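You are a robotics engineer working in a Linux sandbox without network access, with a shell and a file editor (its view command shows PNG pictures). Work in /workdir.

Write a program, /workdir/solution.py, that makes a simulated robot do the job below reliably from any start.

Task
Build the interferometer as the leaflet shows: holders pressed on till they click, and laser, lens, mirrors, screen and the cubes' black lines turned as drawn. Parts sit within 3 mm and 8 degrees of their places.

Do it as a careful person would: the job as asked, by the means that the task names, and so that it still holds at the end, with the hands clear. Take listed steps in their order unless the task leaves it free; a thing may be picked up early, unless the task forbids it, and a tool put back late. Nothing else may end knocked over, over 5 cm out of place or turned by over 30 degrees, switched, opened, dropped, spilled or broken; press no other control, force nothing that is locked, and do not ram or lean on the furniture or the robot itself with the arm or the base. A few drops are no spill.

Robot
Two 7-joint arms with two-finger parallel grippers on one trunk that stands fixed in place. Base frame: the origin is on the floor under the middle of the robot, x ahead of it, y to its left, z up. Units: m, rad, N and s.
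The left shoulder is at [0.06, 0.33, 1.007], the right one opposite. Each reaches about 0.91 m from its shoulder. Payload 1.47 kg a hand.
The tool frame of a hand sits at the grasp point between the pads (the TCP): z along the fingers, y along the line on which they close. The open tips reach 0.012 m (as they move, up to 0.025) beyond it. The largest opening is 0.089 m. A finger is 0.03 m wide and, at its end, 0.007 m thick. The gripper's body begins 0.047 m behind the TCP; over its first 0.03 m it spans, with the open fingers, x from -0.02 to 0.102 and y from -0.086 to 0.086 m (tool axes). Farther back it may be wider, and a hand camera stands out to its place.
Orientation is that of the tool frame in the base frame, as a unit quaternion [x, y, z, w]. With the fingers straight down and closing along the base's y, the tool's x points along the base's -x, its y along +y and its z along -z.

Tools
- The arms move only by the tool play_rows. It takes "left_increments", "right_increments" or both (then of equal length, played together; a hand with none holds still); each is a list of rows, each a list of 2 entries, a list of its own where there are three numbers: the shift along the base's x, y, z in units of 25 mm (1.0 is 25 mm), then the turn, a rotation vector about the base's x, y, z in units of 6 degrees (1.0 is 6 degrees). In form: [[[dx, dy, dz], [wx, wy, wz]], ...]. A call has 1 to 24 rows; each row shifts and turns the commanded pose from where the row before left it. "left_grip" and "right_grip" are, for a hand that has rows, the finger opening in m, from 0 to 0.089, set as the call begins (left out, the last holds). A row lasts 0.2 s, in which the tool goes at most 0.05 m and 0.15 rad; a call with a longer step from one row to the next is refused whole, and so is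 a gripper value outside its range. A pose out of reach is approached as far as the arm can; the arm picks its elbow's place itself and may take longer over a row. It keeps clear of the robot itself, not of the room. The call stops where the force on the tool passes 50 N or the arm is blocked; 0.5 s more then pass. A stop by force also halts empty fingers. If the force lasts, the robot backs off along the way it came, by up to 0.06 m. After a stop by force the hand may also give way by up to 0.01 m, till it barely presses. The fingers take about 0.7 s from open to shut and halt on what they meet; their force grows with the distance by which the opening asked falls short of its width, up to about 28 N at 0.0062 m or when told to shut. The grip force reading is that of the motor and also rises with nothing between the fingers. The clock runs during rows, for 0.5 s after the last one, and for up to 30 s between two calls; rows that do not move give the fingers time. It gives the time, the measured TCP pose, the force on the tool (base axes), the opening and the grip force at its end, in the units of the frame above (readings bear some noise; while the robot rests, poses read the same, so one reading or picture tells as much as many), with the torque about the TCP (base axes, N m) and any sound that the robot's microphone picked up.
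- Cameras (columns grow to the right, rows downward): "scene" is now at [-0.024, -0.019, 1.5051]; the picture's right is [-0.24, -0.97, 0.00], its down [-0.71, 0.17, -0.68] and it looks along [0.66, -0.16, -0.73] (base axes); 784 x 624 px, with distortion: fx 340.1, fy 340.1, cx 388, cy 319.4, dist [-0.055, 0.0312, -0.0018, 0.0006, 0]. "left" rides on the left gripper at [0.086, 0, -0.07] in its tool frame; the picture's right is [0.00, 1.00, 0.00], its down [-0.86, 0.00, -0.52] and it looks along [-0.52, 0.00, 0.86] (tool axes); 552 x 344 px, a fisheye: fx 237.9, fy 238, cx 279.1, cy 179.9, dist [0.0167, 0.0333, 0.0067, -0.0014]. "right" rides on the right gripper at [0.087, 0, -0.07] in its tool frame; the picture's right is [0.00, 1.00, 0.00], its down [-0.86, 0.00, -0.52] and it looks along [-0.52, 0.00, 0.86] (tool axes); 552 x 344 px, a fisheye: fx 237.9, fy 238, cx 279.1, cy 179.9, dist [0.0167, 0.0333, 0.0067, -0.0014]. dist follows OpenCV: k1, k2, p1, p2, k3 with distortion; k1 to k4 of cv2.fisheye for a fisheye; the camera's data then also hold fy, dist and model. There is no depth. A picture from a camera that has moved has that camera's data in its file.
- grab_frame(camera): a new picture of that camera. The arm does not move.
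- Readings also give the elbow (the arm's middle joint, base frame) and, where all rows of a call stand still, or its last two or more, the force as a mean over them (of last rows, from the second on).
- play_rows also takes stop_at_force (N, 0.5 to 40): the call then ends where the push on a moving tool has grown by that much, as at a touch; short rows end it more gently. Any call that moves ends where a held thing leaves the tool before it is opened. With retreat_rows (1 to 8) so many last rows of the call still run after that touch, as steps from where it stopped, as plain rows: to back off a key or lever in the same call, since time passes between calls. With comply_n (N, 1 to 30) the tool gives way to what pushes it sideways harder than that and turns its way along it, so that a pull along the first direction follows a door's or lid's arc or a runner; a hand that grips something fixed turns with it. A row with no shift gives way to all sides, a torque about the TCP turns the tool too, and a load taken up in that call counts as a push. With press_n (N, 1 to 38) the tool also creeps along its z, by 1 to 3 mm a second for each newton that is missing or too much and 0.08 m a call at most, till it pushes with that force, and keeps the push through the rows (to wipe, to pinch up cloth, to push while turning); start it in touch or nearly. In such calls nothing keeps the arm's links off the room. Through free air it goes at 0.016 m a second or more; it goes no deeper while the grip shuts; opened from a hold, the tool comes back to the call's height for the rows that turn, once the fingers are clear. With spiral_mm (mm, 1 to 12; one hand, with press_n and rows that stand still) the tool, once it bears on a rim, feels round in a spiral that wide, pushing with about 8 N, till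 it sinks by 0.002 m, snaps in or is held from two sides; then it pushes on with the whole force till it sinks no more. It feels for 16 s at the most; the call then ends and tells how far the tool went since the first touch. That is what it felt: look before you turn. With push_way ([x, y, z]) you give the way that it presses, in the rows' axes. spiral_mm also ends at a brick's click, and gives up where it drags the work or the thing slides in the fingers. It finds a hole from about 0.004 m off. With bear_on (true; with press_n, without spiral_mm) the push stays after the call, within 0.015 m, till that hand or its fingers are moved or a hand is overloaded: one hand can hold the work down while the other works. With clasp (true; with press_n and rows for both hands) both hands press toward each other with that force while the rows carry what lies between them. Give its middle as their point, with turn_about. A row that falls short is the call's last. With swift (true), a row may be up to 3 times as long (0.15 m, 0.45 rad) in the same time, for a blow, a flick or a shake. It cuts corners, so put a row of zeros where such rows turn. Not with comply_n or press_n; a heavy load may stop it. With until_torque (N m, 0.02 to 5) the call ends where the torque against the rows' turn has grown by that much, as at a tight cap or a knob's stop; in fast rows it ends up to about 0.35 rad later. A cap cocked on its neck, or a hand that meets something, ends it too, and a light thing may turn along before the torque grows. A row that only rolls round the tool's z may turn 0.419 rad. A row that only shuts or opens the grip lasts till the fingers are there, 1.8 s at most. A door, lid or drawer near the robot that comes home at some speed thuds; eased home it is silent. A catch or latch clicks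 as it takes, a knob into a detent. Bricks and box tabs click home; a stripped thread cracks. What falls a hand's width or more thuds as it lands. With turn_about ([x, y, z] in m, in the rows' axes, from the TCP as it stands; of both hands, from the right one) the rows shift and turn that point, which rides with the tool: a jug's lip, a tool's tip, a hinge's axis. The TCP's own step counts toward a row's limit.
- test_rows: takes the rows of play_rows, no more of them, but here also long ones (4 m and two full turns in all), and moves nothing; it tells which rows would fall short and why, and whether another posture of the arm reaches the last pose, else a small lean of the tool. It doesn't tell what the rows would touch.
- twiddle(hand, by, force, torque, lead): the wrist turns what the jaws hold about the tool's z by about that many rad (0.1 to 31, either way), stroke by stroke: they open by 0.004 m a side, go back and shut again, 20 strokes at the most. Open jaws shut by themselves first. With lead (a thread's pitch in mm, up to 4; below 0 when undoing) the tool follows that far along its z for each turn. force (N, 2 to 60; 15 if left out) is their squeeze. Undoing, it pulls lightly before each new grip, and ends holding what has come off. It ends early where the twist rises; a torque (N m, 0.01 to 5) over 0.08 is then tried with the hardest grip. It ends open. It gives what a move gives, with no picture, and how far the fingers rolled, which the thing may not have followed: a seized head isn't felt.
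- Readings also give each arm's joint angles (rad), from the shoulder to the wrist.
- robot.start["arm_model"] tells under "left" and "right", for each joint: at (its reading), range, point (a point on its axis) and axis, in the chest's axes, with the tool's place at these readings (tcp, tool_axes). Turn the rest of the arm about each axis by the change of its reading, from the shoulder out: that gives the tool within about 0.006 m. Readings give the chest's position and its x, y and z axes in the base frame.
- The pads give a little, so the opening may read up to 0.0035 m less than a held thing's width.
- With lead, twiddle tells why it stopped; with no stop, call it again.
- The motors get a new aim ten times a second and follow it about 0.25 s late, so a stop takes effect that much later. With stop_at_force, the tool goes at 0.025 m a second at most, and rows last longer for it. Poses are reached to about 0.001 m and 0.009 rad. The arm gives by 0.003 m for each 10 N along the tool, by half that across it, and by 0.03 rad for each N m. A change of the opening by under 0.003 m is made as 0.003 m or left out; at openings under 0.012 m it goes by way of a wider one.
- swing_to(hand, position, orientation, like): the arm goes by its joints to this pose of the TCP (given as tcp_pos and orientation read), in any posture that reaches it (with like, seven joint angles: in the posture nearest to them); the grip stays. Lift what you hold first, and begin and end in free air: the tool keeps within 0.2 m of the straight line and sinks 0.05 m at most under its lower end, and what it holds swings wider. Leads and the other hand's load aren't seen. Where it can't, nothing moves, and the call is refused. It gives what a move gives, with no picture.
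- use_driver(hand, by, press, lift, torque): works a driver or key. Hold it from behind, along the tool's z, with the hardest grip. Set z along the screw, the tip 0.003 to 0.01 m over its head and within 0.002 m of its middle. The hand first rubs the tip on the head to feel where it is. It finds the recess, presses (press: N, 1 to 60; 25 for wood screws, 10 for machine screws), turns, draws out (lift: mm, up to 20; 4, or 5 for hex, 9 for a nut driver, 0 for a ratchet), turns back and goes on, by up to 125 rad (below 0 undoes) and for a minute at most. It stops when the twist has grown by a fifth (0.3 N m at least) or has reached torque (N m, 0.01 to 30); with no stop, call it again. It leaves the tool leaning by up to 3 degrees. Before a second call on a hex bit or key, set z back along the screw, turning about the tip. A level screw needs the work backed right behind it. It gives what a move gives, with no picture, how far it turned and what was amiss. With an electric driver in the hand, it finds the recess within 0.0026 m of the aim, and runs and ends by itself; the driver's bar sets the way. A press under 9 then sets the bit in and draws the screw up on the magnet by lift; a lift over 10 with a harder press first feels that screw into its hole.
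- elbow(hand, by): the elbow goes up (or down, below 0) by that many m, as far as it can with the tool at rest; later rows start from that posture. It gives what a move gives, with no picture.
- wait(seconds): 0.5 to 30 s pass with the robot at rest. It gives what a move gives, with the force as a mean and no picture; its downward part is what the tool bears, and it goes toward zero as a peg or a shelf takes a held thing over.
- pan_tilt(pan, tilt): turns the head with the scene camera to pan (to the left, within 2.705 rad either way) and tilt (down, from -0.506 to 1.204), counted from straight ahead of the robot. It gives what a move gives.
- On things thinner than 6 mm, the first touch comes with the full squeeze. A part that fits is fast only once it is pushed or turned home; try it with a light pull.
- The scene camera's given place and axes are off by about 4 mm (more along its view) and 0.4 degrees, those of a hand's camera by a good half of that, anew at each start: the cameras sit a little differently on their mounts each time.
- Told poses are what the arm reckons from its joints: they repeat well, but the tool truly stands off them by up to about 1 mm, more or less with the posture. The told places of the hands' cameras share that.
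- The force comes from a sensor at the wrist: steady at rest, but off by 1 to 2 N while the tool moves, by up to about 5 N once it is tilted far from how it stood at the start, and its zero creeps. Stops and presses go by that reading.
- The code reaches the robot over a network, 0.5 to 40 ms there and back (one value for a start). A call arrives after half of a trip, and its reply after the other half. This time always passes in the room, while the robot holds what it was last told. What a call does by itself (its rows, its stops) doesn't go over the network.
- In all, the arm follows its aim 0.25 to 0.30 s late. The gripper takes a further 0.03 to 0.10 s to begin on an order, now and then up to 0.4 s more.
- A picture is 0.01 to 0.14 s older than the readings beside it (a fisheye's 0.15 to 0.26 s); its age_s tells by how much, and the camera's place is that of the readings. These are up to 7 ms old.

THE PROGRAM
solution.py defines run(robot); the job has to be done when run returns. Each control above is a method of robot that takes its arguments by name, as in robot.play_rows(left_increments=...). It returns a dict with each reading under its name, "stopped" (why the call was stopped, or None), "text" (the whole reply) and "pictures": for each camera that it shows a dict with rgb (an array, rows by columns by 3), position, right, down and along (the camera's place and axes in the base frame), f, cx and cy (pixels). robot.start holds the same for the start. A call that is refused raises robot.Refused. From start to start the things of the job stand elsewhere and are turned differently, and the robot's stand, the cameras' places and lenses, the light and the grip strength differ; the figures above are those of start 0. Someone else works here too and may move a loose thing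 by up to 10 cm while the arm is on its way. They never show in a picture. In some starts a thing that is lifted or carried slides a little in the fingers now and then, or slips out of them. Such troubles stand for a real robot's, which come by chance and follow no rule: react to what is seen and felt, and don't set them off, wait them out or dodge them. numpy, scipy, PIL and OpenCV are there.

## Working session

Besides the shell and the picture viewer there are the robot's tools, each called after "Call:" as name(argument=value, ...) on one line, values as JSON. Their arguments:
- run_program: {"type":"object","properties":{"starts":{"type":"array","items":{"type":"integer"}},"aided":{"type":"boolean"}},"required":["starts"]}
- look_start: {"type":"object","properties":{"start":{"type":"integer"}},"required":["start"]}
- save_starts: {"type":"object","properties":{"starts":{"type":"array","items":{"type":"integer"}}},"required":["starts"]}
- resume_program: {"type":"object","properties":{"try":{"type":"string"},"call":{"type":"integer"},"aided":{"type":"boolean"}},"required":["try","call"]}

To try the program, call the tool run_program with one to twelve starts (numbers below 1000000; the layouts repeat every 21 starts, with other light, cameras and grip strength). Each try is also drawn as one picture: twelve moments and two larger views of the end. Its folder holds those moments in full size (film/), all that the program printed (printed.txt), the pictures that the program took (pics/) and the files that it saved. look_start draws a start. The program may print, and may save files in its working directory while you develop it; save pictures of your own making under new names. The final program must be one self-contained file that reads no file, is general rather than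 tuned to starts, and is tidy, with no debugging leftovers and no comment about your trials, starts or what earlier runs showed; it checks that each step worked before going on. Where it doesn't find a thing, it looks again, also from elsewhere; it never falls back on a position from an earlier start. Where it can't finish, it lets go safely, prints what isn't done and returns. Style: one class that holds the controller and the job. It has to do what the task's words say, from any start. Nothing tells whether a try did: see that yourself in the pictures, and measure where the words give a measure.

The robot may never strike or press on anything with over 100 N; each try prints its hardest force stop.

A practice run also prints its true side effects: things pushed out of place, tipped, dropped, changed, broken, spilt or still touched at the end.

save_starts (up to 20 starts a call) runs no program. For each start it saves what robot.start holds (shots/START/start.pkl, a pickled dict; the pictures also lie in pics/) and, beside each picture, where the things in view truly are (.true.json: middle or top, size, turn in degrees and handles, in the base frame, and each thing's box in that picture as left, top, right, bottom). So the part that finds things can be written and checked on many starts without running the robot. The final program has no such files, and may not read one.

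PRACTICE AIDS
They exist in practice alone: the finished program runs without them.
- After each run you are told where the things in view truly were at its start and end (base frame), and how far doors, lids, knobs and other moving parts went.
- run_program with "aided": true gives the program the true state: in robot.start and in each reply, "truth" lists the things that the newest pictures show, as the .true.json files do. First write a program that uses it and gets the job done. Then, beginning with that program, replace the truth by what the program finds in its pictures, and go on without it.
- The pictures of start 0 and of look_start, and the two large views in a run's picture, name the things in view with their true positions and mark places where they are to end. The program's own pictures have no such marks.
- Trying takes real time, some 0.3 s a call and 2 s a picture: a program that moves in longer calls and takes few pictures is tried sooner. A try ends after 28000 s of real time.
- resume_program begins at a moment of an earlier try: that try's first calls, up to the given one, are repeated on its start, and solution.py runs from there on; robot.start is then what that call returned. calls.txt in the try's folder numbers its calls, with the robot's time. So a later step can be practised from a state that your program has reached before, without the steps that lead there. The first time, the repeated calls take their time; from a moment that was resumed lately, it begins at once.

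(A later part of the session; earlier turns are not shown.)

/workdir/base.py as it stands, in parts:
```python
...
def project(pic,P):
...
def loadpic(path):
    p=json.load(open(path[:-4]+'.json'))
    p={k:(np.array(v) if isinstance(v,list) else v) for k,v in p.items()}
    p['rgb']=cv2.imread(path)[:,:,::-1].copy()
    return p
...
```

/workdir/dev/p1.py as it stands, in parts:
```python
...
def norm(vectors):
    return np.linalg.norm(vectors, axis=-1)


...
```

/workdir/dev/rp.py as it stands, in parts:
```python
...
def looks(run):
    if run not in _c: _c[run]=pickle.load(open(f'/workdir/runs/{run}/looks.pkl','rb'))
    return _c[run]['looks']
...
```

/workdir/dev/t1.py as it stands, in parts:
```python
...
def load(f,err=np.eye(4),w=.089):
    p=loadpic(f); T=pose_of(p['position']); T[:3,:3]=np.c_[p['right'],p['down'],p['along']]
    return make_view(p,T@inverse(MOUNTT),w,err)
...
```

```bash
cd /workdir && python3 dev/brief.py 012_start33 012_start34; cat base.py; cat dev/t8.py
```

```text
#### 012_start33
 BOARD(9,-3,-0) BOARD(-9,-4,-0) BOARD(2,7,0) SURVEY
holder@screen A.64 L5 .58 .57 P[4.4:-0T 4.4:9 6.7:14 8.7:18 13.0:21S]
holder@second A.62 L0 !! stopped in row 6 (right hand): the held thing left the tool
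holder@second any.47 any.60 found 0.60 at [603 -508 753] up [-1.00 0.00 -0.08] fi.67 L8 !! stopped in row 5 (right hand): the held thing left the tool
holder@second any.51 any.61 found 0.61 at [603 -508 753] up [-1.00 -0.00 -0.08] fi.67 L0 .61 .63 P[8.0:-3T 8.0:6 9.5:14 12.9:18S]
holder@farmir A.66 L0 .60 .61 P[5.8:-0T 5.9:8 7.8:15 10.3:22 14.1:0S]
holder@nearmi A.71 L0 .63 .60 P[6.0:-1T 6.4:9 9.2:16 10.9:25 14.4:24S]
holder@firstc A.65 L0 .60 .60 P[6.3:-4T 6.3:8 7.6:17 13.1:18S]
holder@lens A.55(-0.5,1.1,6.8|-0.4) A.35(-0.6,-2.5,7.8|-0.6) !! none was found that can be taken
holder@lens !! none was found that can be taken
holder@lens !! none was found that can be taken
holder@lens !! none was found that can be taken
holder@lens !! none was found that can be taken
holder@lens !! none was found that can be taken
holder@lens !! none was found that can be taken
holder@lens !! none was found that can be taken
holder@lens !! none was found that can be taken
holder@lens !! none was found that can be taken
holder@lens !! none was found that can be taken
holder@lens !! none was found that can be taken
#153 t452
#### 012_start34
 BOARD(-2,-8,0) BOARD(-6,7,-0) BOARD(7,-0,0) SURVEY
holder@screen A.75 L20 .68 .68 P[4.9:1T 5.1:7 5.3:13 8.0:17 8.9:23 14.2:24S]
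holder@second A.65 L0 .62 .63 P[4.8:1T 4.9:8 7.0:14 9.0:18 13.7:20S]
holder@farmir A.63 L2 .56 .59 P[6.9:-1T 6.9:7 8.5:13 12.1:15S]
holder@nearmi A.68 L0 !! stopped in row 6 (right hand): the held thing left the tool
holder@nearmi any.57 any.65 found 0.65 at [691 -419 753] up [-1.00 0.00 -0.08] fi.63 L0 .62 .65 P[7.4:-2T 7.5:7 8.3:14 12.0:18S]
holder@firstc A.66 L0 .61 .60 P[5.3:-1T 5.8:9 7.7:15 13.7:14S]
holder@lens A.65 L0 .64 .64 P[5.2:-0T 5.3:8 6.6:15 9.6:21 10.7:29 14.2:28S]
holder@laser A.68 L1 STOPOVER [570 -440 755] up [-1.00 0.00 -0.08] SET_DOWN .64 .63 P[9.7:1T]
holder@laser A.60 L30 STOPOVER [570 -740 740] up [0.00 0.00 1.00] SET_DOWN !! stopped in row 6 (right hand): the held thing left the tool
holder@laser any.62 any.65 found 0.65 at [620 -371 753] up [-1.00 0.00 -0.08] fi.68 L29 STOPOVER [573 -429 755] up [-1.00 0.00 -0.08] !! the grip is not as wide as the part
holder@laser !! none was found that can be taken
holder@laser !! none was found that can be taken
holder@laser !! none was found that can be taken
holder@laser !! none was found that can be taken
holder@laser !! none was found that can be taken
holder@laser !! none was found that can be taken
holder@laser !! none was found that can be taken
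holder@laser !! none was found that can be taken
holder@laser !! none was found that can be taken
#177 t434
import numpy as np, cv2, pickle, json
from scipy.spatial.transform import Rotation as Rot

def rays(pic, uv):
    uv=np.asarray(uv,float).reshape(-1,1,2)
    K=np.array([[pic['f'],0,pic['cx']],[0,pic.get('fy',pic['f']),pic['cy']],[0,0,1]])
    D=np.asarray(pic['dist'],float)
    if pic['model']=='fisheye':
        x=(uv[:,0,0]-K[0,2])/K[0,0]; y=(uv[:,0,1]-K[1,2])/K[1,1]
        rd=np.hypot(x,y)+1e-12; t=rd.copy()
        for _ in range(10):
            t2=t*t
            t=t-(t*(1+t2*(D[0]+t2*(D[1]+t2*(D[2]+t2*D[3]))))-rd)/(1+t2*(3*D[0]+t2*(5*D[1]+t2*(7*D[2]+t2*9*D[3]))))
        d=np.stack([np.sin(t)*x/rd,np.sin(t)*y/rd,np.cos(t)],1)
    else:
        n=cv2.undistortPoints(uv,K,D).reshape(-1,2)
        d=np.c_[n,np.ones(len(n))]; d/=np.linalg.norm(d,axis=1)[:,None]
    return d@np.array([pic['right'],pic['down'],pic['along']])
def onplane(pic,uv,z):
    d=rays(pic,uv); p=np.asarray(pic['position'])
    return p+d*((z-p[2])/d[:,2])[:,None]
def project(pic,P):
    P=np.asarray(P,float); sh=P.shape[:-1]
    c=(P.reshape(-1,3)-pic['position'])@np.array([pic['right'],pic['down'],pic['along']]).T
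    D=pic['dist']
    if pic['model']=='fisheye':
        r=np.hypot(c[:,0],c[:,1])+1e-12; t=np.arctan2(r,c[:,2]); t2=t*t
        s=t*(1+t2*(D[0]+t2*(D[1]+t2*(D[2]+t2*D[3]))))/r
        x,y=c[:,0]*s,c[:,1]*s
    else:
        a,b=c[:,0]/c[:,2],c[:,1]/c[:,2]; r2=a*a+b*b
        k=1+r2*(D[0]+r2*(D[1]+r2*D[4]))
        x=a*k+2*D[2]*a*b+D[3]*(r2+2*a*a); y=b*k+D[2]*(r2+2*b*b)+2*D[3]*a*b
    return np.stack([x*pic['f']+pic['cx'],y*pic.get('fy',pic['f'])+pic['cy']],1).reshape(sh+(2,))
def loadpic(path):
    p=json.load(open(path[:-4]+'.json'))
    p={k:(np.array(v) if isinstance(v,list) else v) for k,v in p.items()}
    p['rgb']=cv2.imread(path)[:,:,::-1].copy()
    return p
DOWN=Rot.from_quat([0,1,0,0])
def down(yaw=0,pitch=0):
    """yaw deg about z; pitch>0 tips the fingers forward"""
    return Rot.from_euler('z',yaw,degrees=True)*Rot.from_euler('y',-pitch,degrees=True)*DOWN
class Ctl:
    def __init__(s,robot):
        s.r=robot; s.last=robot.start
        s.cmd={h:(np.array(robot.start[h+'_tcp_pos']),Rot.from_quat(robot.start[h+'_orientation'])) for h in('left','right')}
    def pose(s,h):
        return np.array(s.last[h+'_tcp_pos']),Rot.from_quat(s.last[h+'_orientation'])
    def rows(s,h,p,R,step=.04,n=None):
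        p0,R0=s.pose(h)
        d=np.asarray(p)-p0; w=(R*R0.inv()).as_rotvec()
        n=n or int(max(1,np.ceil(np.linalg.norm(d)/step),np.ceil(np.linalg.norm(w)/.14)))
        return [[list(d/n/.025),list(w/n/np.radians(6))]]*n
    def move(s,h,p,R=None,grip=None,step=.04,**kw):
        if R is None: R=s.pose(h)[1]
        rows=s.rows(h,p,R,step)
        while rows:
            a={h+'_increments':rows[:24]}; rows=rows[24:]
            if grip is not None: a[h+'_grip']=grip
            s.last=s.r.play_rows(**a,**kw)
            if s.last['stopped']: break
        q,Q=s.pose(h)
        print(h,'->',np.round(p,4),'err mm',np.round((q-p)*1e3,1),'deg',np.round(np.degrees((Q*R.inv()).as_rotvec()),2),'F',s.last[h+'_force'],'w',s.last[h+'_width'],s.last['stopped'],'q',s.last[h+'_joint angles'],'pics',list(s.last.get('pictures',{})))
        return s.last
def tri(obs):
    A=np.zeros((3,3));b=np.zeros(3)
    for pic,uv in obs:
        d=rays(pic,uv)[0]; M=np.eye(3)-np.outer(d,d); A+=M; b+=M@pic['position']
    return np.linalg.solve(A,b)
class Kin:
    def __init__(s,start,h):
        m=start['arm_model'][h]; c=np.array(start['chest position'])
        s.at=np.array(m['at']); s.rng=np.array(m['range']); s.pt=np.array(m['point'])+c
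        s.ax=np.array(m['axis']); s.ax/=np.linalg.norm(s.ax,axis=1)[:,None]
        s.tcp=np.array(m['tcp'])+c; s.R0=Rot.from_matrix(np.array(m['tool_axes']).T).as_matrix()
    def fk(s,q):
        R=np.eye(3);t=np.zeros(3);A=[];P=[]
        for i in range(7):
            A.append(R@s.ax[i]);P.append(R@s.pt[i]+t)
            r=cv2.Rodrigues(s.ax[i]*(q[i]-s.at[i]))[0]
            t=t+R@(s.pt[i]-r@s.pt[i]);R=R@r
        p=R@s.tcp+t;A=np.array(A);P=np.array(P)
        return p,R@s.R0,np.r_[np.cross(A,p-P).T,A.T],P
    def ik(s,p,R,q,it=60,bias=.2):
        q=np.array(q,float);R=R.as_matrix()
        for k in range(it):
            a,B,J,_=s.fk(q); e=np.r_[p-a,cv2.Rodrigues(R@B.T)[0].ravel()*.3]; J[3:]*=.3
            Ji=J.T@np.linalg.inv(J@J.T+1e-4*np.eye(6))
            dq=Ji@e
            if k<it-15: dq+=(np.eye(7)-Ji@J)@(-bias*q*np.array([0,0,1,0,.3,0,0]))
            q+=dq*min(1,.3/np.abs(dq).max())
            q[6]=(q[6]+np.pi)%(2*np.pi)-np.pi
            q[:6]=np.clip(q[:6],s.rng[:6,0],s.rng[:6,1])
        return q,np.linalg.norm(e)
import sys,time,pickle; sys.path[:0]=['/workdir','/workdir/dev']
from core import *
K={k.name:k for k in KINDS}
def builder(s):
    d=pickle.load(open(f'/workdir/v/lay{s}.pkl','rb'))
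    b=Builder(Record(start=pickle.load(open(f'/workdir/shots/{s-21}/start.pkl','rb'))))
    b.board,b.level,b.bench,b.leaflet=d['board'],d['level'],d['bench'],d['leaflet']
    b.parts=[Record(kind=K[n],pose=p,score=1,step=None) for n,p in d['parts']]
    for p in b.parts:
        if p.kind is MIRROR and p.pose[0,1]<0: p.pose=p.pose@upright((0,0,0),np.pi)
    b.sockets = [Record(kind=p.kind, pose=settled(p)) for p in b.parts if p.kind in RACKED]
    return b
if __name__=='__main__':
  for s in map(int,sys.argv[1:]):
    b=builder(s); t0=time.time(); out=[]
    for step in STEPS:
        p,pl=b.choose(step)
        out.append('%s%s:%.0f/%.1f%s'%(step.kind.name[:2],round(pl.width*1e3) if step.kind is LASER else '',np.degrees(np.arccos(-pl.hand[2,2])),pl.cost,'' if pl.stopover is None else 'STOP'))
        p.pose=b.drawn(step); p.step=step
    print(s,b.board[:2,3].round(2),'%.0fs'%(time.time()-t0),*out[5:],flush=True)
```

View /workdir/runs/012_start26/film.png

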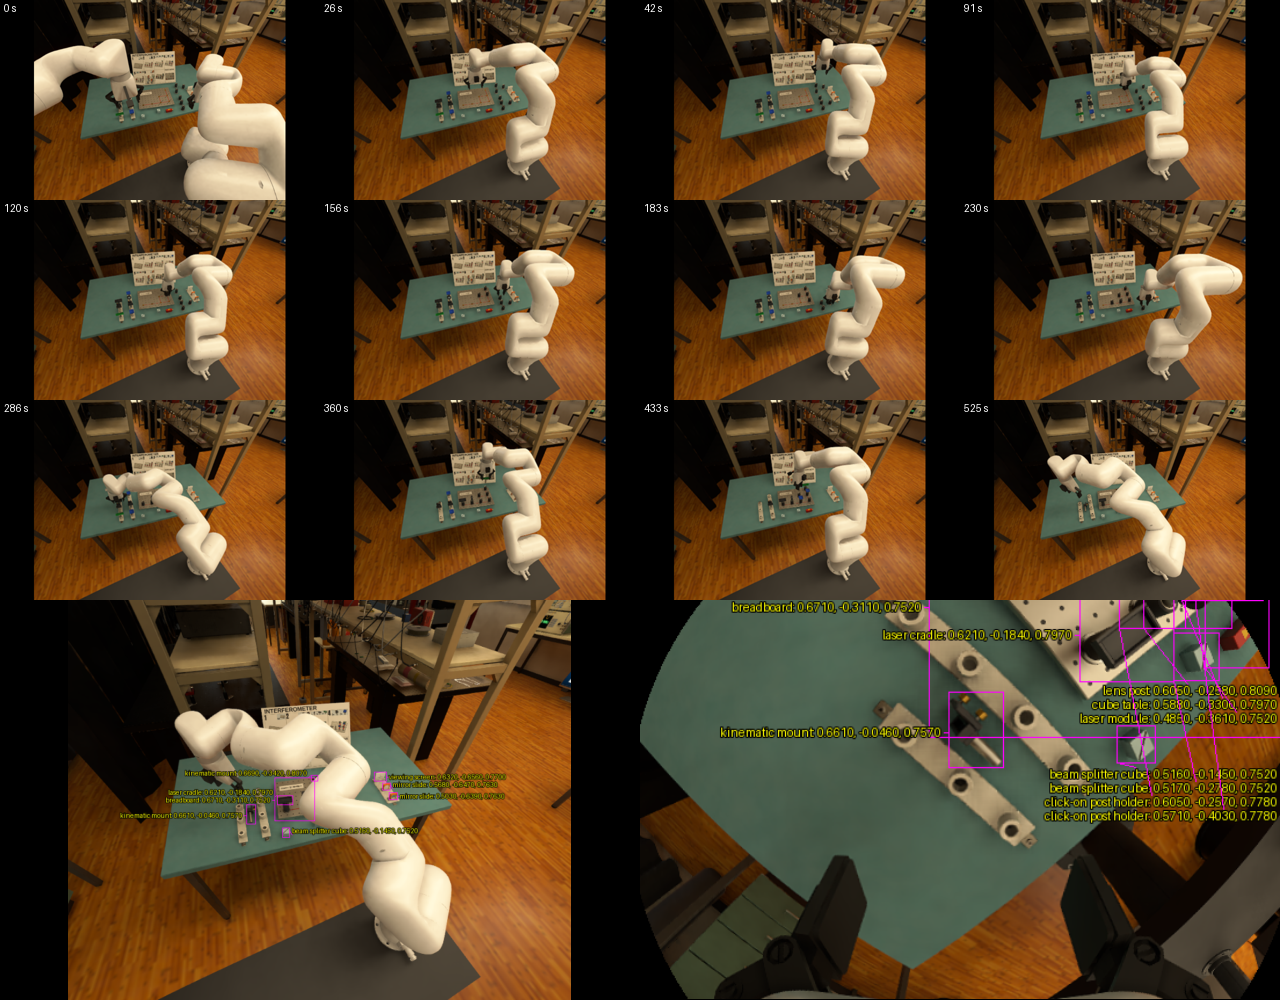

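```bash
cd /workdir && ls v | head -80; ls pics | head; grep -l "left the tool" runs/*/log.txt runs/*/printed.txt runs/*/calls.txt; for r in 012_start33 012_start34 012_start26; do grep -B4 "left the tool" runs/$r/log.txt | grep '#' | cut -c1-150; done
```

```text
a.png
b.png
c.png
l1.png
l2.png
lay21.pkl
lay22.pkl
lay23.pkl
lay24.pkl
lay25.pkl
lay26.pkl
lay27.pkl
lay28.pkl
lay29.pkl
lay30.pkl
lay31.pkl
lay32.pkl
o1.txt
o2.txt
s21.png
s22.png
s23.png
s24.png
s25.png
s26.png
s27.png
s28.png
s29.png
s30.png
s31.png
s32.png
sheet.png
sheet0.png
sheet1.png
sheet2.png
sheet3.png
runs/010_start26/log.txt
runs/011_start26/log.txt
runs/012_start26/log.txt
runs/012_start33/log.txt
runs/012_start34/log.txt
runs/010_start26/printed.txt
runs/011_start26/printed.txt
runs/012_start26/printed.txt
runs/012_start33/printed.txt
runs/012_start34/printed.txt
  #41 t103 14 [635.9 -551.2 771.5] e [0.1 0.2 0.6] F [-0.2 -0.4 0.0] M [0.06 -0.03 0.00] w38.7 T   
  #42 t105 3 [635.9 -551.2 771.5] e [0.1 0.2 0.6] F [0.1 -0.1 0.0] M [0.04 -0.01 0.00] w24.7    
  #43 t107 15 [634.1 -537.3 872.6] e [8.2 -90.7 54.2] F [-0.1 -0.2 -0.2] M [0.05 -0.03 0.00] w14.8  stopped in row 6 (right hand): the held thing left
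  #60 t153 14 [580.2 -529.9 772.9] e [-0.2 0.7 0.3] F [-0.1 -0.3 0.1] M [0.04 -0.03 -0.01] w39.3 T   
  #61 t154 3 [580.1 -529.8 773.0] e [-0.3 0.8 0.4] F [-0.3 -0.1 0.3] M [0.03 -0.02 -0.01] w25.2    
  #62 t156 24 [579.7 -530.1 873.0] e [-45.0 -83.9 52.7] F [-0.1 -0.4 -0.2] M [0.06 -0.02 -0.01] w15.1  stopped in row 5 (right hand): the held thing l
  #71 t158 14 [643.0 -405.0 772.0] e [0.0 -0.2 0.3] F [-0.1 -0.2 0.3] M [0.03 -0.02 0.00] w38.7 T   
  #72 t160 3 [643.0 -404.9 772.1] e [0.0 -0.1 0.4] F [-0.2 0.2 0.7] M [0.03 -0.04 0.01] w25.7    
  #73 t162 15 [644.4 -397.3 872.7] e [-18.4 -89.4 54.1] F [-0.1 -0.2 -0.1] M [0.04 -0.01 -0.01] w14.9  stopped in row 6 (right hand): the held thing l
  #145 t346 13 [601.3 -441.2 768.6] e [0.3 -0.3 -1.2] F [0.1 0.5 0.4] M [-0.07 0.00 0.04] w38.4 T   
  #146 t347 2 [601.4 -441.2 768.9] e [0.4 -0.3 -0.9] F [0.1 0.5 0.3] M [-0.07 0.02 0.04] w38.4    
  #147 t348 3 [601.3 -441.5 769.2] e [0.1 -0.4 -0.1] F [0.4 0.2 1.6] M [-0.09 -0.05 0.05] w25.7    
  #148 t350 24 [601.5 -441.3 870.9] e [44.8 306.4 70.8] F [-0.2 0.2 0.6] M [-0.03 -0.05 0.02] w14.3  stopped in row 6 (right hand): the held thing lef
  #238 t449 15 [635.0 -83.3 805.1] e [-0.3 0.4 0.7] F [0.2 0.2 0.1] M [-0.03 0.04 0.00] w54.0 T   
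  #239 t450 3 [635.0 -83.4 805.3] e [-0.3 0.3 0.9] F [0.3 0.2 0.4] M [-0.05 0.04 0.00] w39.7    
  #240 t452 24 [635.1 -83.2 925.8] e [62.9 320.0 42.8] F [0.0 -0.1 -0.2] M [0.01 0.01 0.00] w30.0  stopped in row 6 (right hand): the held thing left 
```

```bash
cd /workdir && for r in 008_start0 009_start26 010_start21 010_start26 010_start30 011_start21 011_start26; do echo $r; grep -c '^==' runs/$r/log.txt; grep -E "^==|left the tool" runs/$r/log.txt | grep -B1 "left the tool" | cut -c1-170; head -c 400 runs/$r/printed.txt; done; python3 -c "
import pickle
d=pickle.load(open('runs/012_start26/looks.pkl','rb'))
for t in d['looks'][-1]['truth']: print(t)
" | cut -c1-250 | head -30
```

```text
008_start0
[0.3602, 0.0598, 1.38] [0.708, 0.0, 0.001, -0.706] 0.0889
[0.3602, 0.0598, 1.38] [0.708, 0.0, 0.001, -0.706] 0.0598
[0.3602, 0.0598, 1.38] [0.708, 0.0, 0.001, -0.706] 0.0318
[0.3601, 0.0599, 1.3801] [0.5, 0.499, 0.502, -0.499] 0.0889
[0.3601, 0.0599, 1.3802] [0.5, 0.499, 0.501, -0.5] 0.0595
[0.3601, 0.0599, 1.3801] [0.5, 0.499, 0.501, -0.499] 0.0315
[0.36, 0.0603, 1.3797] [0.001, 0.707, 0.707, 0.0009_start26
1
~~~~~~~~~~^^^^^^^^^^^^^^^^^^^^^^^^^^^^^^^^^^^^^^^^^^^^^^^^^^^^^^^^^^^^^^^^^^^^^
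  File "solution.py", line 1145, in g
    try: r = f(self, *a, **k)
             ~^^^^^^^^^^^^^^^
  File "solution.py", line 1028, in press
    raise RuntimeError('it does not go home')
RuntimeError: it does not go home

real 218 s, cpu 46 s, calls 61
010_start21
6
the holder at the screen: it does not go home
the holder at the screen: it does not go home
the holder at the screen: it does not go home
the holder at the screen: it does not go home
the holder at the screen: it does not go home
the holder at the screen: it does not go home
^^^^^^^^^^^^^^^^^^^^^^^^^^^^^^^^^^^^^^^^^^^^^^^^^^^^^^^^^^^^^
  File "solution.py", line 1154, in insist
    raise RuntimeEr010_start26
6
== holder@screen
  #105 t171 15 [696.8 -372.4 942.1] e [-21.5 63.8 121.5] F [0.1 0.1 0.0] M [-0.01 0.05 -0.01] w14.9  heard: thud stopped in row 6 (right hand): the held thing left the to
!! ['holder@screen', 'carry'] stopped in row 6 (right hand): the held thing left the tool; the commanded pose is now the measured one
the holder at the screen: it does not go home
the holder at the screen: it does not go home
the holder at the screen: it does not go home
the holder at the screen: stopped in row 6 (right hand): the held thing left the tool; the commanded pose is now the measured one
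the holder at the screen: it does not go home
the holder at the screen: it does not go home
^^^^^^^^^^^^^^^^^^^^^^^^^^^^^^^^^^^^^^^^010_start30
6
the holder at the screen: it does not go home
the holder at the screen: it does not go home
the holder at the screen: it does not go home
the holder at the screen: it does not go home
the holder at the screen: it does not go home
the holder at the screen: it does not go home
^^^^^^^^^^^^^^^^^^^^^^^^^^^^^^^^^^^^^^^^^^^^^^^^^^^^^^^^^^^^^
  File "solution.py", line 1154, in insist
    raise RuntimeEr011_start21
26
the mirror slide at the far mirror: it does not sit as drawn
the mirror slide at the near mirror: it does not sit in the fingers as it should
the mirror slide at the near mirror: it does not sit in the fingers as it should
the mirror slide at the near mirror: it does not sit in the fingers as it should
the mirror slide at the near mirror: it does not sit in the fingers as it should
the mirror slid011_start26
14
== holder@near mirror
  #92 t169 15 [569.2 -509.0 872.3] e [-1.7 -106.2 54.0] F [0.1 0.0 0.0] M [0.00 0.03 -0.01] w14.9  stopped in row 5 (right hand): the held thing left the tool 
!! ['holder@near mirror', 'carry'] stopped in row 5 (right hand): the held thing left the tool; the commanded pose is now the measured one
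the holder at the near mirror: stopped in row 5 (right hand): the held thing left the tool; the commanded pose is now the measured one
the lens post at the lens: it does not go home
the lens post at the lens: it does not go home
the lens post at the lens: it does not go home
the lens post at the lens: it does not go home
the lens post at the lens: it does not go home
the lens post at the lens: it {'name': 'breadboard', 'centre': [0.671, -0.311, 0.752], 'size': [0.3, 0.229, 0.025], 'yaw': -103.0, 'tilt': 0, 'foot_top_z': [0.74, 0.765]}
{'name': 'laser cradle', 'centre': [0.621, -0.184, 0.797], 'size': [0.058, 0.026, 0.057], 'yaw': -103.0, 'tilt': 0, 'foot_top_z': [0.769, 0.826]}
{'name': 'lens post', 'centre': [0.605, -0.258, 0.809], 'size': [0.033, 0.012, 0.08], 'yaw': -13.0, 'tilt': 0, 'foot_top_z': [0.769, 0.849]}
{'name': 'cube table', 'centre': [0.588, -0.33, 0.797], 'size': [0.033, 0.033, 0.056], 'yaw': -13.0, 'tilt': 0, 'foot_top_z': [0.769, 0.825]}
{'name': 'kinematic mount', 'centre': [0.661, -0.046, 0.757], 'size': [0.04, 0.033, 0.077], 'yaw': 171.0, 'tilt': 73, 'foot_top_z': [0.727, 0.788]}
{'name': 'kinematic mount', 'centre': [0.669, -0.342, 0.807], 'size': [0.04, 0.033, 0.077], 'yaw': -57.0, 'tilt': 1, 'foot_top_z': [0.768, 0.846]}
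{'name': 'cube table', 'centre': [0.644, -0.42, 0.797], 'size': [0.033, 0.033, 0.056], 'yaw': -13.0, 'tilt': 0, 'foot_top_z': [0.769, 0.825]}
{'name': 'screen clip', 'centre': [0.718, -0.437, 0.799], 'size': [0.058, 0.013, 0.06], 'yaw': -103.0, 'tilt': 0, 'foot_top_z': [0.769, 0.829]}
{'name': 'laser module', 'centre': [0.485, -0.361, 0.752], 'size': [0.06, 0.018, 0.025], 'yaw': -99.0, 'tilt': 0, 'foot_top_z': [0.74, 0.765]}
{'name': 'beam splitter cube', 'centre': [0.516, -0.145, 0.752], 'size': [0.025, 0.025, 0.025], 'yaw': -106.0, 'tilt': 0, 'foot_top_z': [0.74, 0.765]}
{'name': 'mirror slide', 'centre': [0.503, -0.639, 0.763], 'size': [0.032, 0.008, 0.036], 'yaw': -98.0, 'tilt': 0, 'foot_top_z': [0.745, 0.781]}
{'name': 'beam splitter cube', 'centre': [0.517, -0.278, 0.752], 'size': [0.025, 0.025, 0.025], 'yaw': -107.0, 'tilt': 0, 'foot_top_z': [0.74, 0.765]}
{'name': 'mirror slide', 'centre': [0.568, -0.647, 0.763], 'size': [0.032, 0.008, 0.036], 'yaw': -98.0, 'tilt': 0, 'foot_top_z': [0.745, 0.781]}
{'name': 'viewing screen', 'centre': [0.632, -0.656, 0.77], 'size': [0.05, 0.005, 0.05], 'yaw': -98.0, 'tilt': 0, 'foot_top_z': [0.745, 0.795]}
{'name': 'click-on post holder', 'centre': [0.605, -0.257, 0.778], 'size': [0.033, 0.031, 0.043], 'yaw': -97.0, 'tilt': 0, 'foot_top_z': [0.757, 0.8]}
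{'name': 'click-on post holder', 'centre': [0.571, -0.403, 0.778], 'size': [0.033, 0.031, 0.043], 'yaw': -70.0, 'tilt': 0, 'foot_top_z': [0.757, 0.8]}grep: runs/008_start0/log.txt: No such file or directory
grep: runs/008_start0/log.txt: No such file or directory
```

```bash
cd /workdir && python3 -c "
import cv2
a=cv2.imread('v/s26.png'); print(a.shape)
a=cv2.imread('runs/012_start35/film.png'); print(a.shape); cv2.imwrite('v/a.png',a[600:,640:])
"; ls shots | head -30; ls shots/0 shots/0/pics; df -h /workdir | tail -1; du -sh runs
```

```text
(1032, 1656, 3)
(1000, 1280, 3)
0
1
10
11
12
13
14
15
16
17
18
19
2
3
4
5
6
7
8
9
shots/0:
pics
start.pkl

shots/0/pics:
000_left.json
000_left.png
000_left.true.json
000_right.json
000_right.png
000_right.true.json
000_scene.json
000_scene.png
000_scene.true.json
/dev/vda        252G  1.6G   80G   2% /
40M	runs
```

```bash
cd /workdir && awk '/== screen clip/{c++} c>=1&&c<=2' runs/012_start35/log.txt | sed -n '8,44p' | cut -c1-130; awk '/== kinematic mount/{c++} c>=1' runs/012_start35/log.txt | grep -A8 -E '^- lower' | grep -v like | cut -c1-130 | head -60
```

```text
- take
  #158 t304 12 [590.6 66.2 804.3] e [-0.1 -0.4 -0.1] F [-0.7 -0.3 0.3] M [0.03 -0.09 0.03] w72.5 T   
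  #159 t305 3 [590.7 66.3 804.6] e [-0.0 -0.3 0.2] F [-0.6 -0.3 0.5] M [0.01 -0.06 0.02] w57.5    
- carry
  #160 t310 24 [796.0 -370.7 925.5] e [-1.2 -0.5 43.4] F [-0.1 0.0 -0.3] M [-0.03 0.00 0.00] w57.5    
  #161 t312 5 [796.1 -370.7 882.0] e [-1.1 -0.5 -0.1] F [-0.8 -0.4 -0.7] M [0.04 -0.10 0.02] w57.5    
  #162 look 30
    board (-0.2 0.0 0.2 | -0.1 0.1 -0.1)
    like 0.63
    like 0.63
    grip change [0.1 0.0 -0.2] contact [-0.9 0.3 0.6]
    locate holder 0.65 (0.3 -0.5 0.4 | -0.4 -0.0 -8.6)
- lower
  #163 t314 3 [797.6 -369.7 864.9] e [-0.4 0.1 0.2] F [-0.3 -0.4 -0.4] M [0.04 -0.03 0.03] w57.5    
  #164 t315 9 [797.9 -369.7 856.6] e [-0.1 0.1 30.9] F [-0.3 0.0 -0.2] M [-0.02 -0.03 0.01] w57.5 T stopped in row 4 TOUCH  
  #165 t316 8 [798.5 -370.0 856.7] e [0.5 -0.2 31.0] F [-0.1 0.1 -0.4] M [-0.03 -0.01 0.00] w57.5 T stopped in row 4 TOUCH  
  #166 look 31
    board (-0.3 0.0 2.2 | 0.0 0.1 -0.0)
    like 0.63
    like 0.68
    grip change [-0.0 -2.2 -0.2] contact [-0.1 -0.1 0.1]
!! ['screen clip@screen', 'lower'] it does not go home
- recover
  #167 t318 7 [798.1 -369.8 928.9] e [-0.4 0.2 0.4] F [-0.4 0.1 -0.7] M [-0.02 -0.06 0.00] w57.5    
== screen clip@screen
- carry
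  #168 t320 7 [797.2 -369.2 885.0] e [-0.6 0.3 0.1] F [-0.6 -0.3 -0.2] M [0.03 -0.06 0.02] w57.5    
  #169 look 32
    board (0.3 -0.3 -2.2 | -0.0 -0.0 0.0)
    like 0.60
    like 0.61
    grip change [0.0 0.0 0.3] contact [-0.5 0.0 0.2]
    locate holder 0.65 (0.4 -0.4 0.5 | -0.2 -0.2 -6.6)
- lower
  #170 t322 3 [797.6 -369.7 865.2] e [-0.3 -0.0 0.1] F [-0.2 -0.1 -0.3] M [0.01 0.00 0.01] w57.5    
  #171 t324 9 [797.2 -369.9 828.1] e [-0.7 -0.2 2.0] F [-2.0 0.4 2.7] M [-0.07 0.05 -0.01] w57.5 T   
- release
- lower
  #207 t393 3 [734.1 -286.1 867.6] e [0.5 0.2 0.6] F [0.0 -0.1 -0.5] M [-0.03 0.03 0.00] w39.6    
  #208 t394 9 [733.5 -286.7 859.2] e [-0.1 -0.4 31.2] F [-0.9 -0.3 0.3] M [-0.05 0.08 0.00] w39.6 T stopped in row 4 TOUCH  
  #209 t395 8 [733.8 -286.5 858.7] e [0.2 -0.2 30.7] F [0.1 -0.3 -0.3] M [0.00 0.05 0.00] w39.6 T stopped in row 3 TOUCH  
  #210 look 42
    board (0.6 0.0 1.0 | 0.0 -0.0 -0.0)
    grip change [-0.2 -1.3 0.1] contact [-0.1 0.2 0.2]
--
- lower
  #214 t401 3 [733.4 -286.3 866.9] e [-0.0 0.2 0.0] F [0.0 0.0 -0.7] M [-0.04 0.02 0.01] w39.6    
  #215 t402 9 [733.7 -287.0 858.9] e [0.3 -0.5 31.0] F [-0.4 -0.3 0.1] M [-0.11 0.11 0.01] w39.6 T stopped in row 4 TOUCH  
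  #216 t403 8 [733.7 -287.0 858.4] e [0.3 -0.5 30.5] F [-0.7 -0.3 -0.5] M [-0.08 0.01 -0.01] w39.6 T stopped in row 3 TOUCH  
  #217 look 44
    board (0.0 0.4 0.2 | 0.0 -0.0 -0.0)
    grip change [-0.3 0.1 0.4] contact [0.2 0.0 0.1]
--
- lower
  #221 t412 3 [593.3 65.7 842.5] e [0.2 0.6 0.3] F [-0.5 0.2 -0.5] M [-0.08 -0.06 -0.02] w39.6    
  #222 t414 9 [593.6 65.0 806.9] e [0.5 -0.1 3.7] F [-0.2 -0.3 0.5] M [0.00 -0.03 -0.01] w39.6 T stopped in row 9 TOUCH  
- release
  #223 t416 2 [593.6 65.0 806.9] e [0.5 -0.1 0.0] F [-0.6 -0.3 0.3] M [0.00 -0.07 -0.02] w39.6    
  #224 t417 3 [593.4 65.0 807.0] e [0.3 -0.1 0.1] F [-0.3 -0.2 0.5] M [-0.02 -0.03 -0.01] w54.1    
  #225 t419 8 [592.5 65.5 865.4] e [-0.6 0.4 0.2] F [-0.6 -0.3 0.3] M [0.00 -0.07 -0.02] w54.1    
== kinematic mount@far mirror
- approach
--
- lower
  #232 t435 3 [735.6 -284.5 864.2] e [0.6 0.5 -0.5] F [-0.1 -0.4 -1.0] M [0.02 0.00 0.00] w39.6    
  #233 t436 2 [735.2 -285.4 865.5] e [0.2 -0.4 0.8] F [0.0 -0.1 -0.7] M [-0.02 0.02 0.00] w39.6    
  #234 t437 2 [734.8 -285.0 864.2] e [-0.2 0.0 -0.5] F [-0.4 0.1 -0.7] M [-0.06 -0.03 -0.01] w39.6    
  #235 t439 9 [734.9 -285.5 855.8] e [-0.1 -0.5 30.1] F [-0.2 -0.3 -0.7] M [0.00 0.01 0.00] w39.6 T stopped in row 4 TOUCH  
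  #236 t441 8 [734.9 -285.6 828.5] e [-0.1 -0.6 2.8] F [-3.5 -2.6 2.7] M [-0.06 0.11 0.00] w39.6 T   
- release
  #237 t442 2 [734.9 -285.6 828.5] e [-0.1 -0.6 0.0] F [-1.6 -2.4 -0.7] M [-0.08 0.02 0.00] w39.6    
  #238 t443 3 [735.4 -284.4 829.6] e [0.4 0.6 1.1] F [-0.5 0.0 0.1] M [-0.04 -0.05 -0.01] w54.1    
--
- lower
  #249 t466 3 [650.1 -349.9 864.2] e [-0.5 0.0 0.5] F [-0.5 -0.2 -1.0] M [0.00 -0.07 0.00] w39.6    
  #250 t467 9 [650.7 -350.5 857.2] e [0.1 -0.6 32.5] F [-0.9 -0.7 -0.1] M [-0.05 -0.02 -0.01] w39.6 T stopped in row 4 TOUCH  
  #251 t468 8 [650.8 -350.2 856.8] e [0.2 -0.3 32.1] F [-0.2 -0.1 -1.0] M [-0.01 -0.03 0.01] w39.6 T stopped in row 3 TOUCH  
  #252 look 51
    grip change [0.1 -0.3 0.3] contact [0.1 0.1 -0.6]
!! ['kinematic mount@near mirror', 'lower'] it does not go home
--
- lower
  #256 t474 3 [649.9 -349.6 863.2] e [-0.3 0.5 0.0] F [-0.3 -0.3 -1.0] M [0.02 -0.04 0.00] w39.6    
  #257 t476 9 [650.2 -350.4 855.8] e [0.0 -0.3 31.6] F [-0.4 -0.3 -0.9] M [0.02 -0.05 0.00] w39.6 T stopped in row 4 TOUCH  
  #258 t478 8 [650.2 -350.4 828.1] e [0.0 -0.3 3.9] F [-4.0 -2.6 5.0] M [-0.06 0.08 0.02] w39.6 T   
- release
  #259 t479 2 [650.0 -350.4 828.4] e [-0.2 -0.3 0.3] F [-0.6 -1.2 -1.5] M [-0.07 -0.04 -0.01] w39.6    
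  #260 t480 3 [650.5 -349.9 828.7] e [0.3 0.2 0.6] F [-0.4 -0.3 -0.1] M [0.03 -0.05 0.00] w54.1    
  #261 t482 8 [650.6 -350.2 887.1] e [0.4 -0.1 0.5] F [-0.4 -0.5 -0.3] M [0.05 -0.05 -0.01] w54.1    
  #262 look 53
--
- lower
  #269 t498 3 [726.3 -359.2 861.5] e [-0.1 -0.1 -0.2] F [-0.5 -0.2 -0.4] M [0.01 -0.07 0.00] w25.3    
  #270 t499 4 [726.3 -359.5 852.6] e [-0.1 -0.4 4.4] F [-0.5 -0.1 0.3] M [-0.02 -0.01 0.00] w25.3 T stopped in row 4 TOUCH  
- release
  #271 t500 2 [725.7 -360.4 852.5] e [-0.1 -0.4 -0.1] F [-0.6 0.2 -0.3] M [-0.04 -0.05 0.00] w25.3    
  #272 t501 3 [725.7 -360.4 852.5] e [-0.1 -0.4 -0.1] F [-0.5 -0.2 -0.3] M [0.00 -0.07 0.00] w38.9    
```

```bash
cd /workdir && cat dev/t17.py; grep -n "def press" -A32 dev/old/p3.py | head -60
```

```text
from rp import *
NAMES={'laser module':LASER,'beam splitter cube':CUBE,'mirror slide':MIRROR,'viewing screen':SCREEN,'screen clip':CLIP,'cube table':STAGE,'laser cradle':CRADLE,'lens post':LENS,'kinematic mount':MOUNT,'click-on post holder':HOLDER}
for run in sys.argv[1:]:
  for n,L in enumerate(looks(run)):
    h=[p for p in L['parts'] if p['held']]
    if h and L['truth']:
        m=K[h[0]['kind']]; P=L['hand']@L['grip']; c=put(P,np.array({MOUNT.name:(0,.0085,0),LASER.name:(.005,0,0)}.get(m.name,(0,0,0)))+m.height/2*Z)
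        T=L['truth']['things'] if isinstance(L['truth'],dict) else L['truth']
        T=[t for t in T if NAMES.get(t['name']) is m]
        if not T: print(n,L['step'],'none'); continue
        t=min(T,key=lambda t:norm(c-t['centre']))
        d=(t['centre']-c)/MM
        if norm(d)<30: print(n,L['step'],'hand xyz',(d@L['hand'][:3,:3]).round(1),'world',d.round(1), {k:v for k,v in t.items() if k in('size',)})
332:    def press(self, home, limit, click):
333-        """Lowers the held part to where the hand is at `home`, and presses it there.
334-
335-        The arm gives under load and would push outward, so each step leans toward the shoulder
336-        and follows the sideways force.
337-        """
338-        down = -Z - 0.3 * unit((home[:3, 3] - self.shoulder) * [1, 1, 0])
339-        self.move(shifted(home, -2 * MM * Z), stride=0.005, touch=4)
340-        for _ in range(20):
341-            force, short = self.force(), self.hand()[2, 3] - home[2, 3]
342-            if 'snap' in self.reading['text'] or (not click and short < 2.5 * MM and force[2] > 5):
343-                return
344-            if force[2] > limit or short < -0.015 or not self.is_gripping():
345-                break
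346-            step = (7 * MM if force[2] < limit - 18 else 4 * MM) * down
347-            arrived = self.move(shifted(self.aim, step + 0.15 * MM * force * [1, 1, 0]), stride=0.004)
348-            if not arrived and 'snap' not in self.reading['text']:
349-                break
350-        raise RuntimeError('it does not go home')
351-
352-    def ease(self):
353-        """Takes the push off the hand, which stays where it is."""
354-        for _ in range(3):
355-            if norm(self.force()) > 3:
356-                self.move(self.hand(), stride=0.006)
357-
358-    def seat(self, stud, turn):
359-        """The pose in which the next part goes onto what stands on a stud."""
360-        goal, below = self.drawn(stud, turn), self.stack(stud)
361-        if len(below) < 2:
362-            return goal
363-        post = below[-1]
364-        return upright(put(post.pose, post.kind.seat * Z), yaw_of(goal) + post.askew)
```

```bash
cd /workdir/dev && export OMP_NUM_THREADS=1 OPENBLAS_NUM_THREADS=1 && python3 t17.py 012_start35 | cut -c1-100 | tail -32; awk '/== mirror/{c++} c==1' ../runs/012_start35/log.txt | cut -c1-130
```

```text
18 holder@first cube hand xyz [ 0.8  0.7 -0.4] world [ 0.9 -0.6  0.4] {'size': [0.033, 0.031, 0.043]
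22 holder@laser hand xyz [ 0.1  0.6 -0.6] world [ 0.3 -0.5  0.6] {'size': [0.033, 0.031, 0.043]}
24 lens post@lens hand xyz [-0.2 -0.6  1.6] world [-0.6  0.3 -1.6] {'size': [0.033, 0.012, 0.08]}
27 laser cradle@laser hand xyz [ 1.3 -0.1  0.6] world [ 1.4 -0.1  0.1] {'size': [0.058, 0.026, 0.057
30 screen clip@screen hand xyz [ 0.1  0.9 -0.8] world [-0.2 -0.9  0.8] {'size': [0.058, 0.013, 0.06]
31 screen clip@screen hand xyz [ 0.5  0.4 -0.8] world [ 0.3 -0.5  1. ] {'size': [0.058, 0.013, 0.06]
32 screen clip@screen hand xyz [ 0.6  0.2 -0.5] world [ 0.4 -0.3  0.7] {'size': [0.058, 0.013, 0.06]
35 cube table@second cube hand xyz [-0.9 -0.2 -0.4] world [-0.3 -0.9 -0.1] {'size': [0.033, 0.033, 0
38 cube table@first cube hand xyz [0.2 0.2 0. ] world [ 0.2  0.2 -0. ] {'size': [0.033, 0.033, 0.056
41 kinematic mount@far mirror hand xyz [-1.2  0.6 -0.6] world [-0.7 -1.3  0.3] {'size': [0.04, 0.033
42 kinematic mount@far mirror hand xyz [ 0.2  0.3 -0.9] world [ 0.1 -0.3  0.9] {'size': [0.04, 0.033
43 kinematic mount@far mirror hand xyz [ 0.7  0.5 -1.1] world [ 0.6 -0.1  1.2] {'size': [0.04, 0.033
44 kinematic mount@far mirror hand xyz [ 0.7  0.1 -1.1] world [0.4 0.1 1.3] {'size': [0.04, 0.033, 0
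45 kinematic mount@far mirror hand xyz [ 0.4  0.2 -1.4] world [ 0.1 -0.   1.5] {'size': [0.04, 0.033
47 kinematic mount@far mirror hand xyz [-0.4  0.4 -1.7] world [-0.2 -0.7  1.6] {'size': [0.04, 0.033
50 kinematic mount@near mirror hand xyz [ 0.7  0.3 -1.3] world [0.8 0.1 1.3] {'size': [0.04, 0.033, 
51 kinematic mount@near mirror hand xyz [ 0.5  0.7 -1.3] world [ 0.8 -0.3  1.3] {'size': [0.04, 0.03
52 kinematic mount@near mirror hand xyz [ 0.8 -0.1 -0.5] world [0.5 0.6 0.4] {'size': [0.04, 0.033, 
55 beam splitter cube@second cube hand xyz [ 0.6  1.1 -1.2] world [ 0.4 -1.1  1.2] {'size': [0.025, 
58 beam splitter cube@first cube hand xyz [-0.8  0.5 -0.3] world [ 0.4 -0.8  0.3] {'size': [0.025, 0
61 laser@laser hand xyz [ 0.7  0.6 -0.3] world [0.7 0.6 0.3] {'size': [0.06, 0.018, 0.025]}
64 screen@screen hand xyz [ 0.2  0.9 -0.7] world [-0.1 -0.9  0.7] {'size': [0.05, 0.005, 0.05]}
70 mirror slide@far mirror hand xyz [-0.9  0.2 -0.1] world [-0.6 -0.7  0.1] {'size': [0.032, 0.008, 
71 mirror slide@far mirror hand xyz [ 0.6  0.7 -7. ] world [-0.3 -0.8  7. ] {'size': [0.032, 0.008, 
73 mirror slide@far mirror hand xyz [-0.7  1.   0.1] world [-0.1 -1.2 -0.1] {'size': [0.032, 0.008, 
75 mirror slide@far mirror hand xyz [0.2 0.7 0. ] world [-0.7 -0.1 -0. ] {'size': [0.032, 0.008, 0.0
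== mirror slide@far mirror
- approach
  #320 t584 18 [623.4 -589.9 822.5] e [-4.9 3.7 -1.0] F [-0.9 -0.1 -0.2] M [-0.02 -0.13 -0.01] w45.5    
  #321 look 69
    locate mirror slide 0.67 (0.3 0.5 -0.1 | -0.0 -0.1 0.6)
    locate mirror slide 0.24 (-0.0 -6.2 -0.1 | 0.0 0.0 -1.0)
    plan lean 0 width 32.0 cost 0.0 
- take
  #322 t588 12 [626.4 -592.1 780.6] e [-2.4 1.9 -0.3] F [0.0 0.1 -0.1] M [-0.04 0.00 -0.01] w45.5 T   
  #323 t589 2 [626.4 -592.1 780.8] e [-2.4 1.9 -0.1] F [0.0 -0.1 -0.2] M [-0.01 0.00 0.00] w45.5    
  #324 t590 2 [627.0 -593.2 780.4] e [-1.8 0.8 -0.5] F [-0.6 0.1 0.2] M [-0.04 -0.08 0.00] w45.5    
  #325 t591 2 [628.3 -593.9 780.7] e [-0.5 0.1 -0.2] F [-0.3 0.1 -0.4] M [-0.05 -0.04 0.00] w45.5    
  #326 t592 3 [628.3 -593.9 780.8] e [-0.3 0.1 -0.0] F [-0.2 0.1 -0.3] M [-0.04 -0.02 -0.01] w32.0    
- carry
  #327 t597 23 [729.6 -288.8 888.0] e [-0.2 0.5 0.3] F [-0.4 0.3 -0.6] M [-0.07 -0.04 0.00] w32.0    
  #328 look 70
    board (0.6 -0.7 -1.4 | -0.1 0.1 0.1)
    like 0.47
    like 0.64
    grip change [-0.1 -0.2 -0.2] contact [-1.0 -0.3 6.3]
    locate kinematic mount 0.67 (-0.0 -0.7 -0.2 | -0.3 0.0 0.1)
- lower
  #329 t599 3 [729.2 -289.8 874.8] e [-1.0 -0.1 0.2] F [-0.4 0.2 -0.5] M [-0.06 -0.05 0.00] w32.0    
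  #330 t600 2 [730.5 -288.9 874.8] e [0.3 0.8 0.2] F [-0.5 0.3 -0.4] M [-0.06 -0.07 0.00] w32.0    
  #331 t601 2 [730.0 -289.9 874.4] e [-0.2 -0.2 -0.2] F [-0.4 -0.1 -0.7] M [-0.01 -0.04 0.00] w32.0    
  #332 t602 5 [729.9 -289.6 857.8] e [-0.3 0.1 -0.3] F [-0.6 -0.1 -0.7] M [-0.01 -0.08 -0.01] w32.0 T   
!! ['mirror slide@far mirror', 'lower'] it does not go home
- recover
  #333 t604 7 [729.8 -289.4 925.9] e [-0.4 0.3 0.1] F [-0.2 0.2 -0.5] M [-0.06 -0.02 -0.01] w32.0    
```

```bash
cd /workdir && cat > dev/t30.py <<'E'
import sys,glob,json; sys.path[:0]=['/workdir','/workdir/dev']
from base import *
rows=[]
for s in range(20):
    for cam in ('left','right'):
        T=json.load(open(f'shots/{s}/pics/000_{cam}.true.json')); T=T['things'] if isinstance(T,dict) else T
        p=loadpic(f'shots/{s}/pics/000_{cam}.png')
        for n in ('lens post','viewing screen'):
            for t in T:
                if t['name']==n: rows.append((round(float(np.linalg.norm(np.array(t['centre'])-p['position'])),3),n,s,cam,project(p,t['centre']).round()))
for r in sorted(rows,key=lambda r:r[0])[:14]: print(r)
print({t['name'] for s in range(20) for t in (lambda T:T['things'] if isinstance(T,dict) else T)(json.load(open(f'shots/{s}/pics/000_scene.true.json')))})
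E
python3 dev/t30.py; python3 -c "
import cv2
a=cv2.imread('v/s26.png'); cv2.imwrite('v/a.png',a[344:1032,:1104])"
```

```text
(0.428, 'lens post', 1, 'left', array([322., 226.]))
(0.447, 'lens post', 9, 'left', array([247., 250.]))
(0.452, 'lens post', 19, 'left', array([205., 251.]))
(0.453, 'lens post', 5, 'left', array([279., 250.]))
(0.461, 'lens post', 16, 'left', array([275., 248.]))
(0.467, 'lens post', 10, 'left', array([260., 232.]))
(0.469, 'viewing screen', 5, 'right', array([184., 222.]))
(0.475, 'viewing screen', 9, 'right', array([168., 194.]))
(0.476, 'lens post', 8, 'left', array([266., 243.]))
(0.481, 'lens post', 17, 'left', array([267., 235.]))
(0.482, 'lens post', 0, 'left', array([306., 248.]))
(0.484, 'viewing screen', 18, 'right', array([243., 266.]))
(0.485, 'viewing screen', 16, 'right', array([194., 239.]))
(0.49, 'lens post', 15, 'left', array([263., 230.]))
{'beam splitter cube', 'laser module', 'lens post', 'viewing screen', 'cube table', 'mirror slide', 'laser cradle', 'screen clip', 'kinematic mount', 'breadboard', 'click-on post holder'}
```

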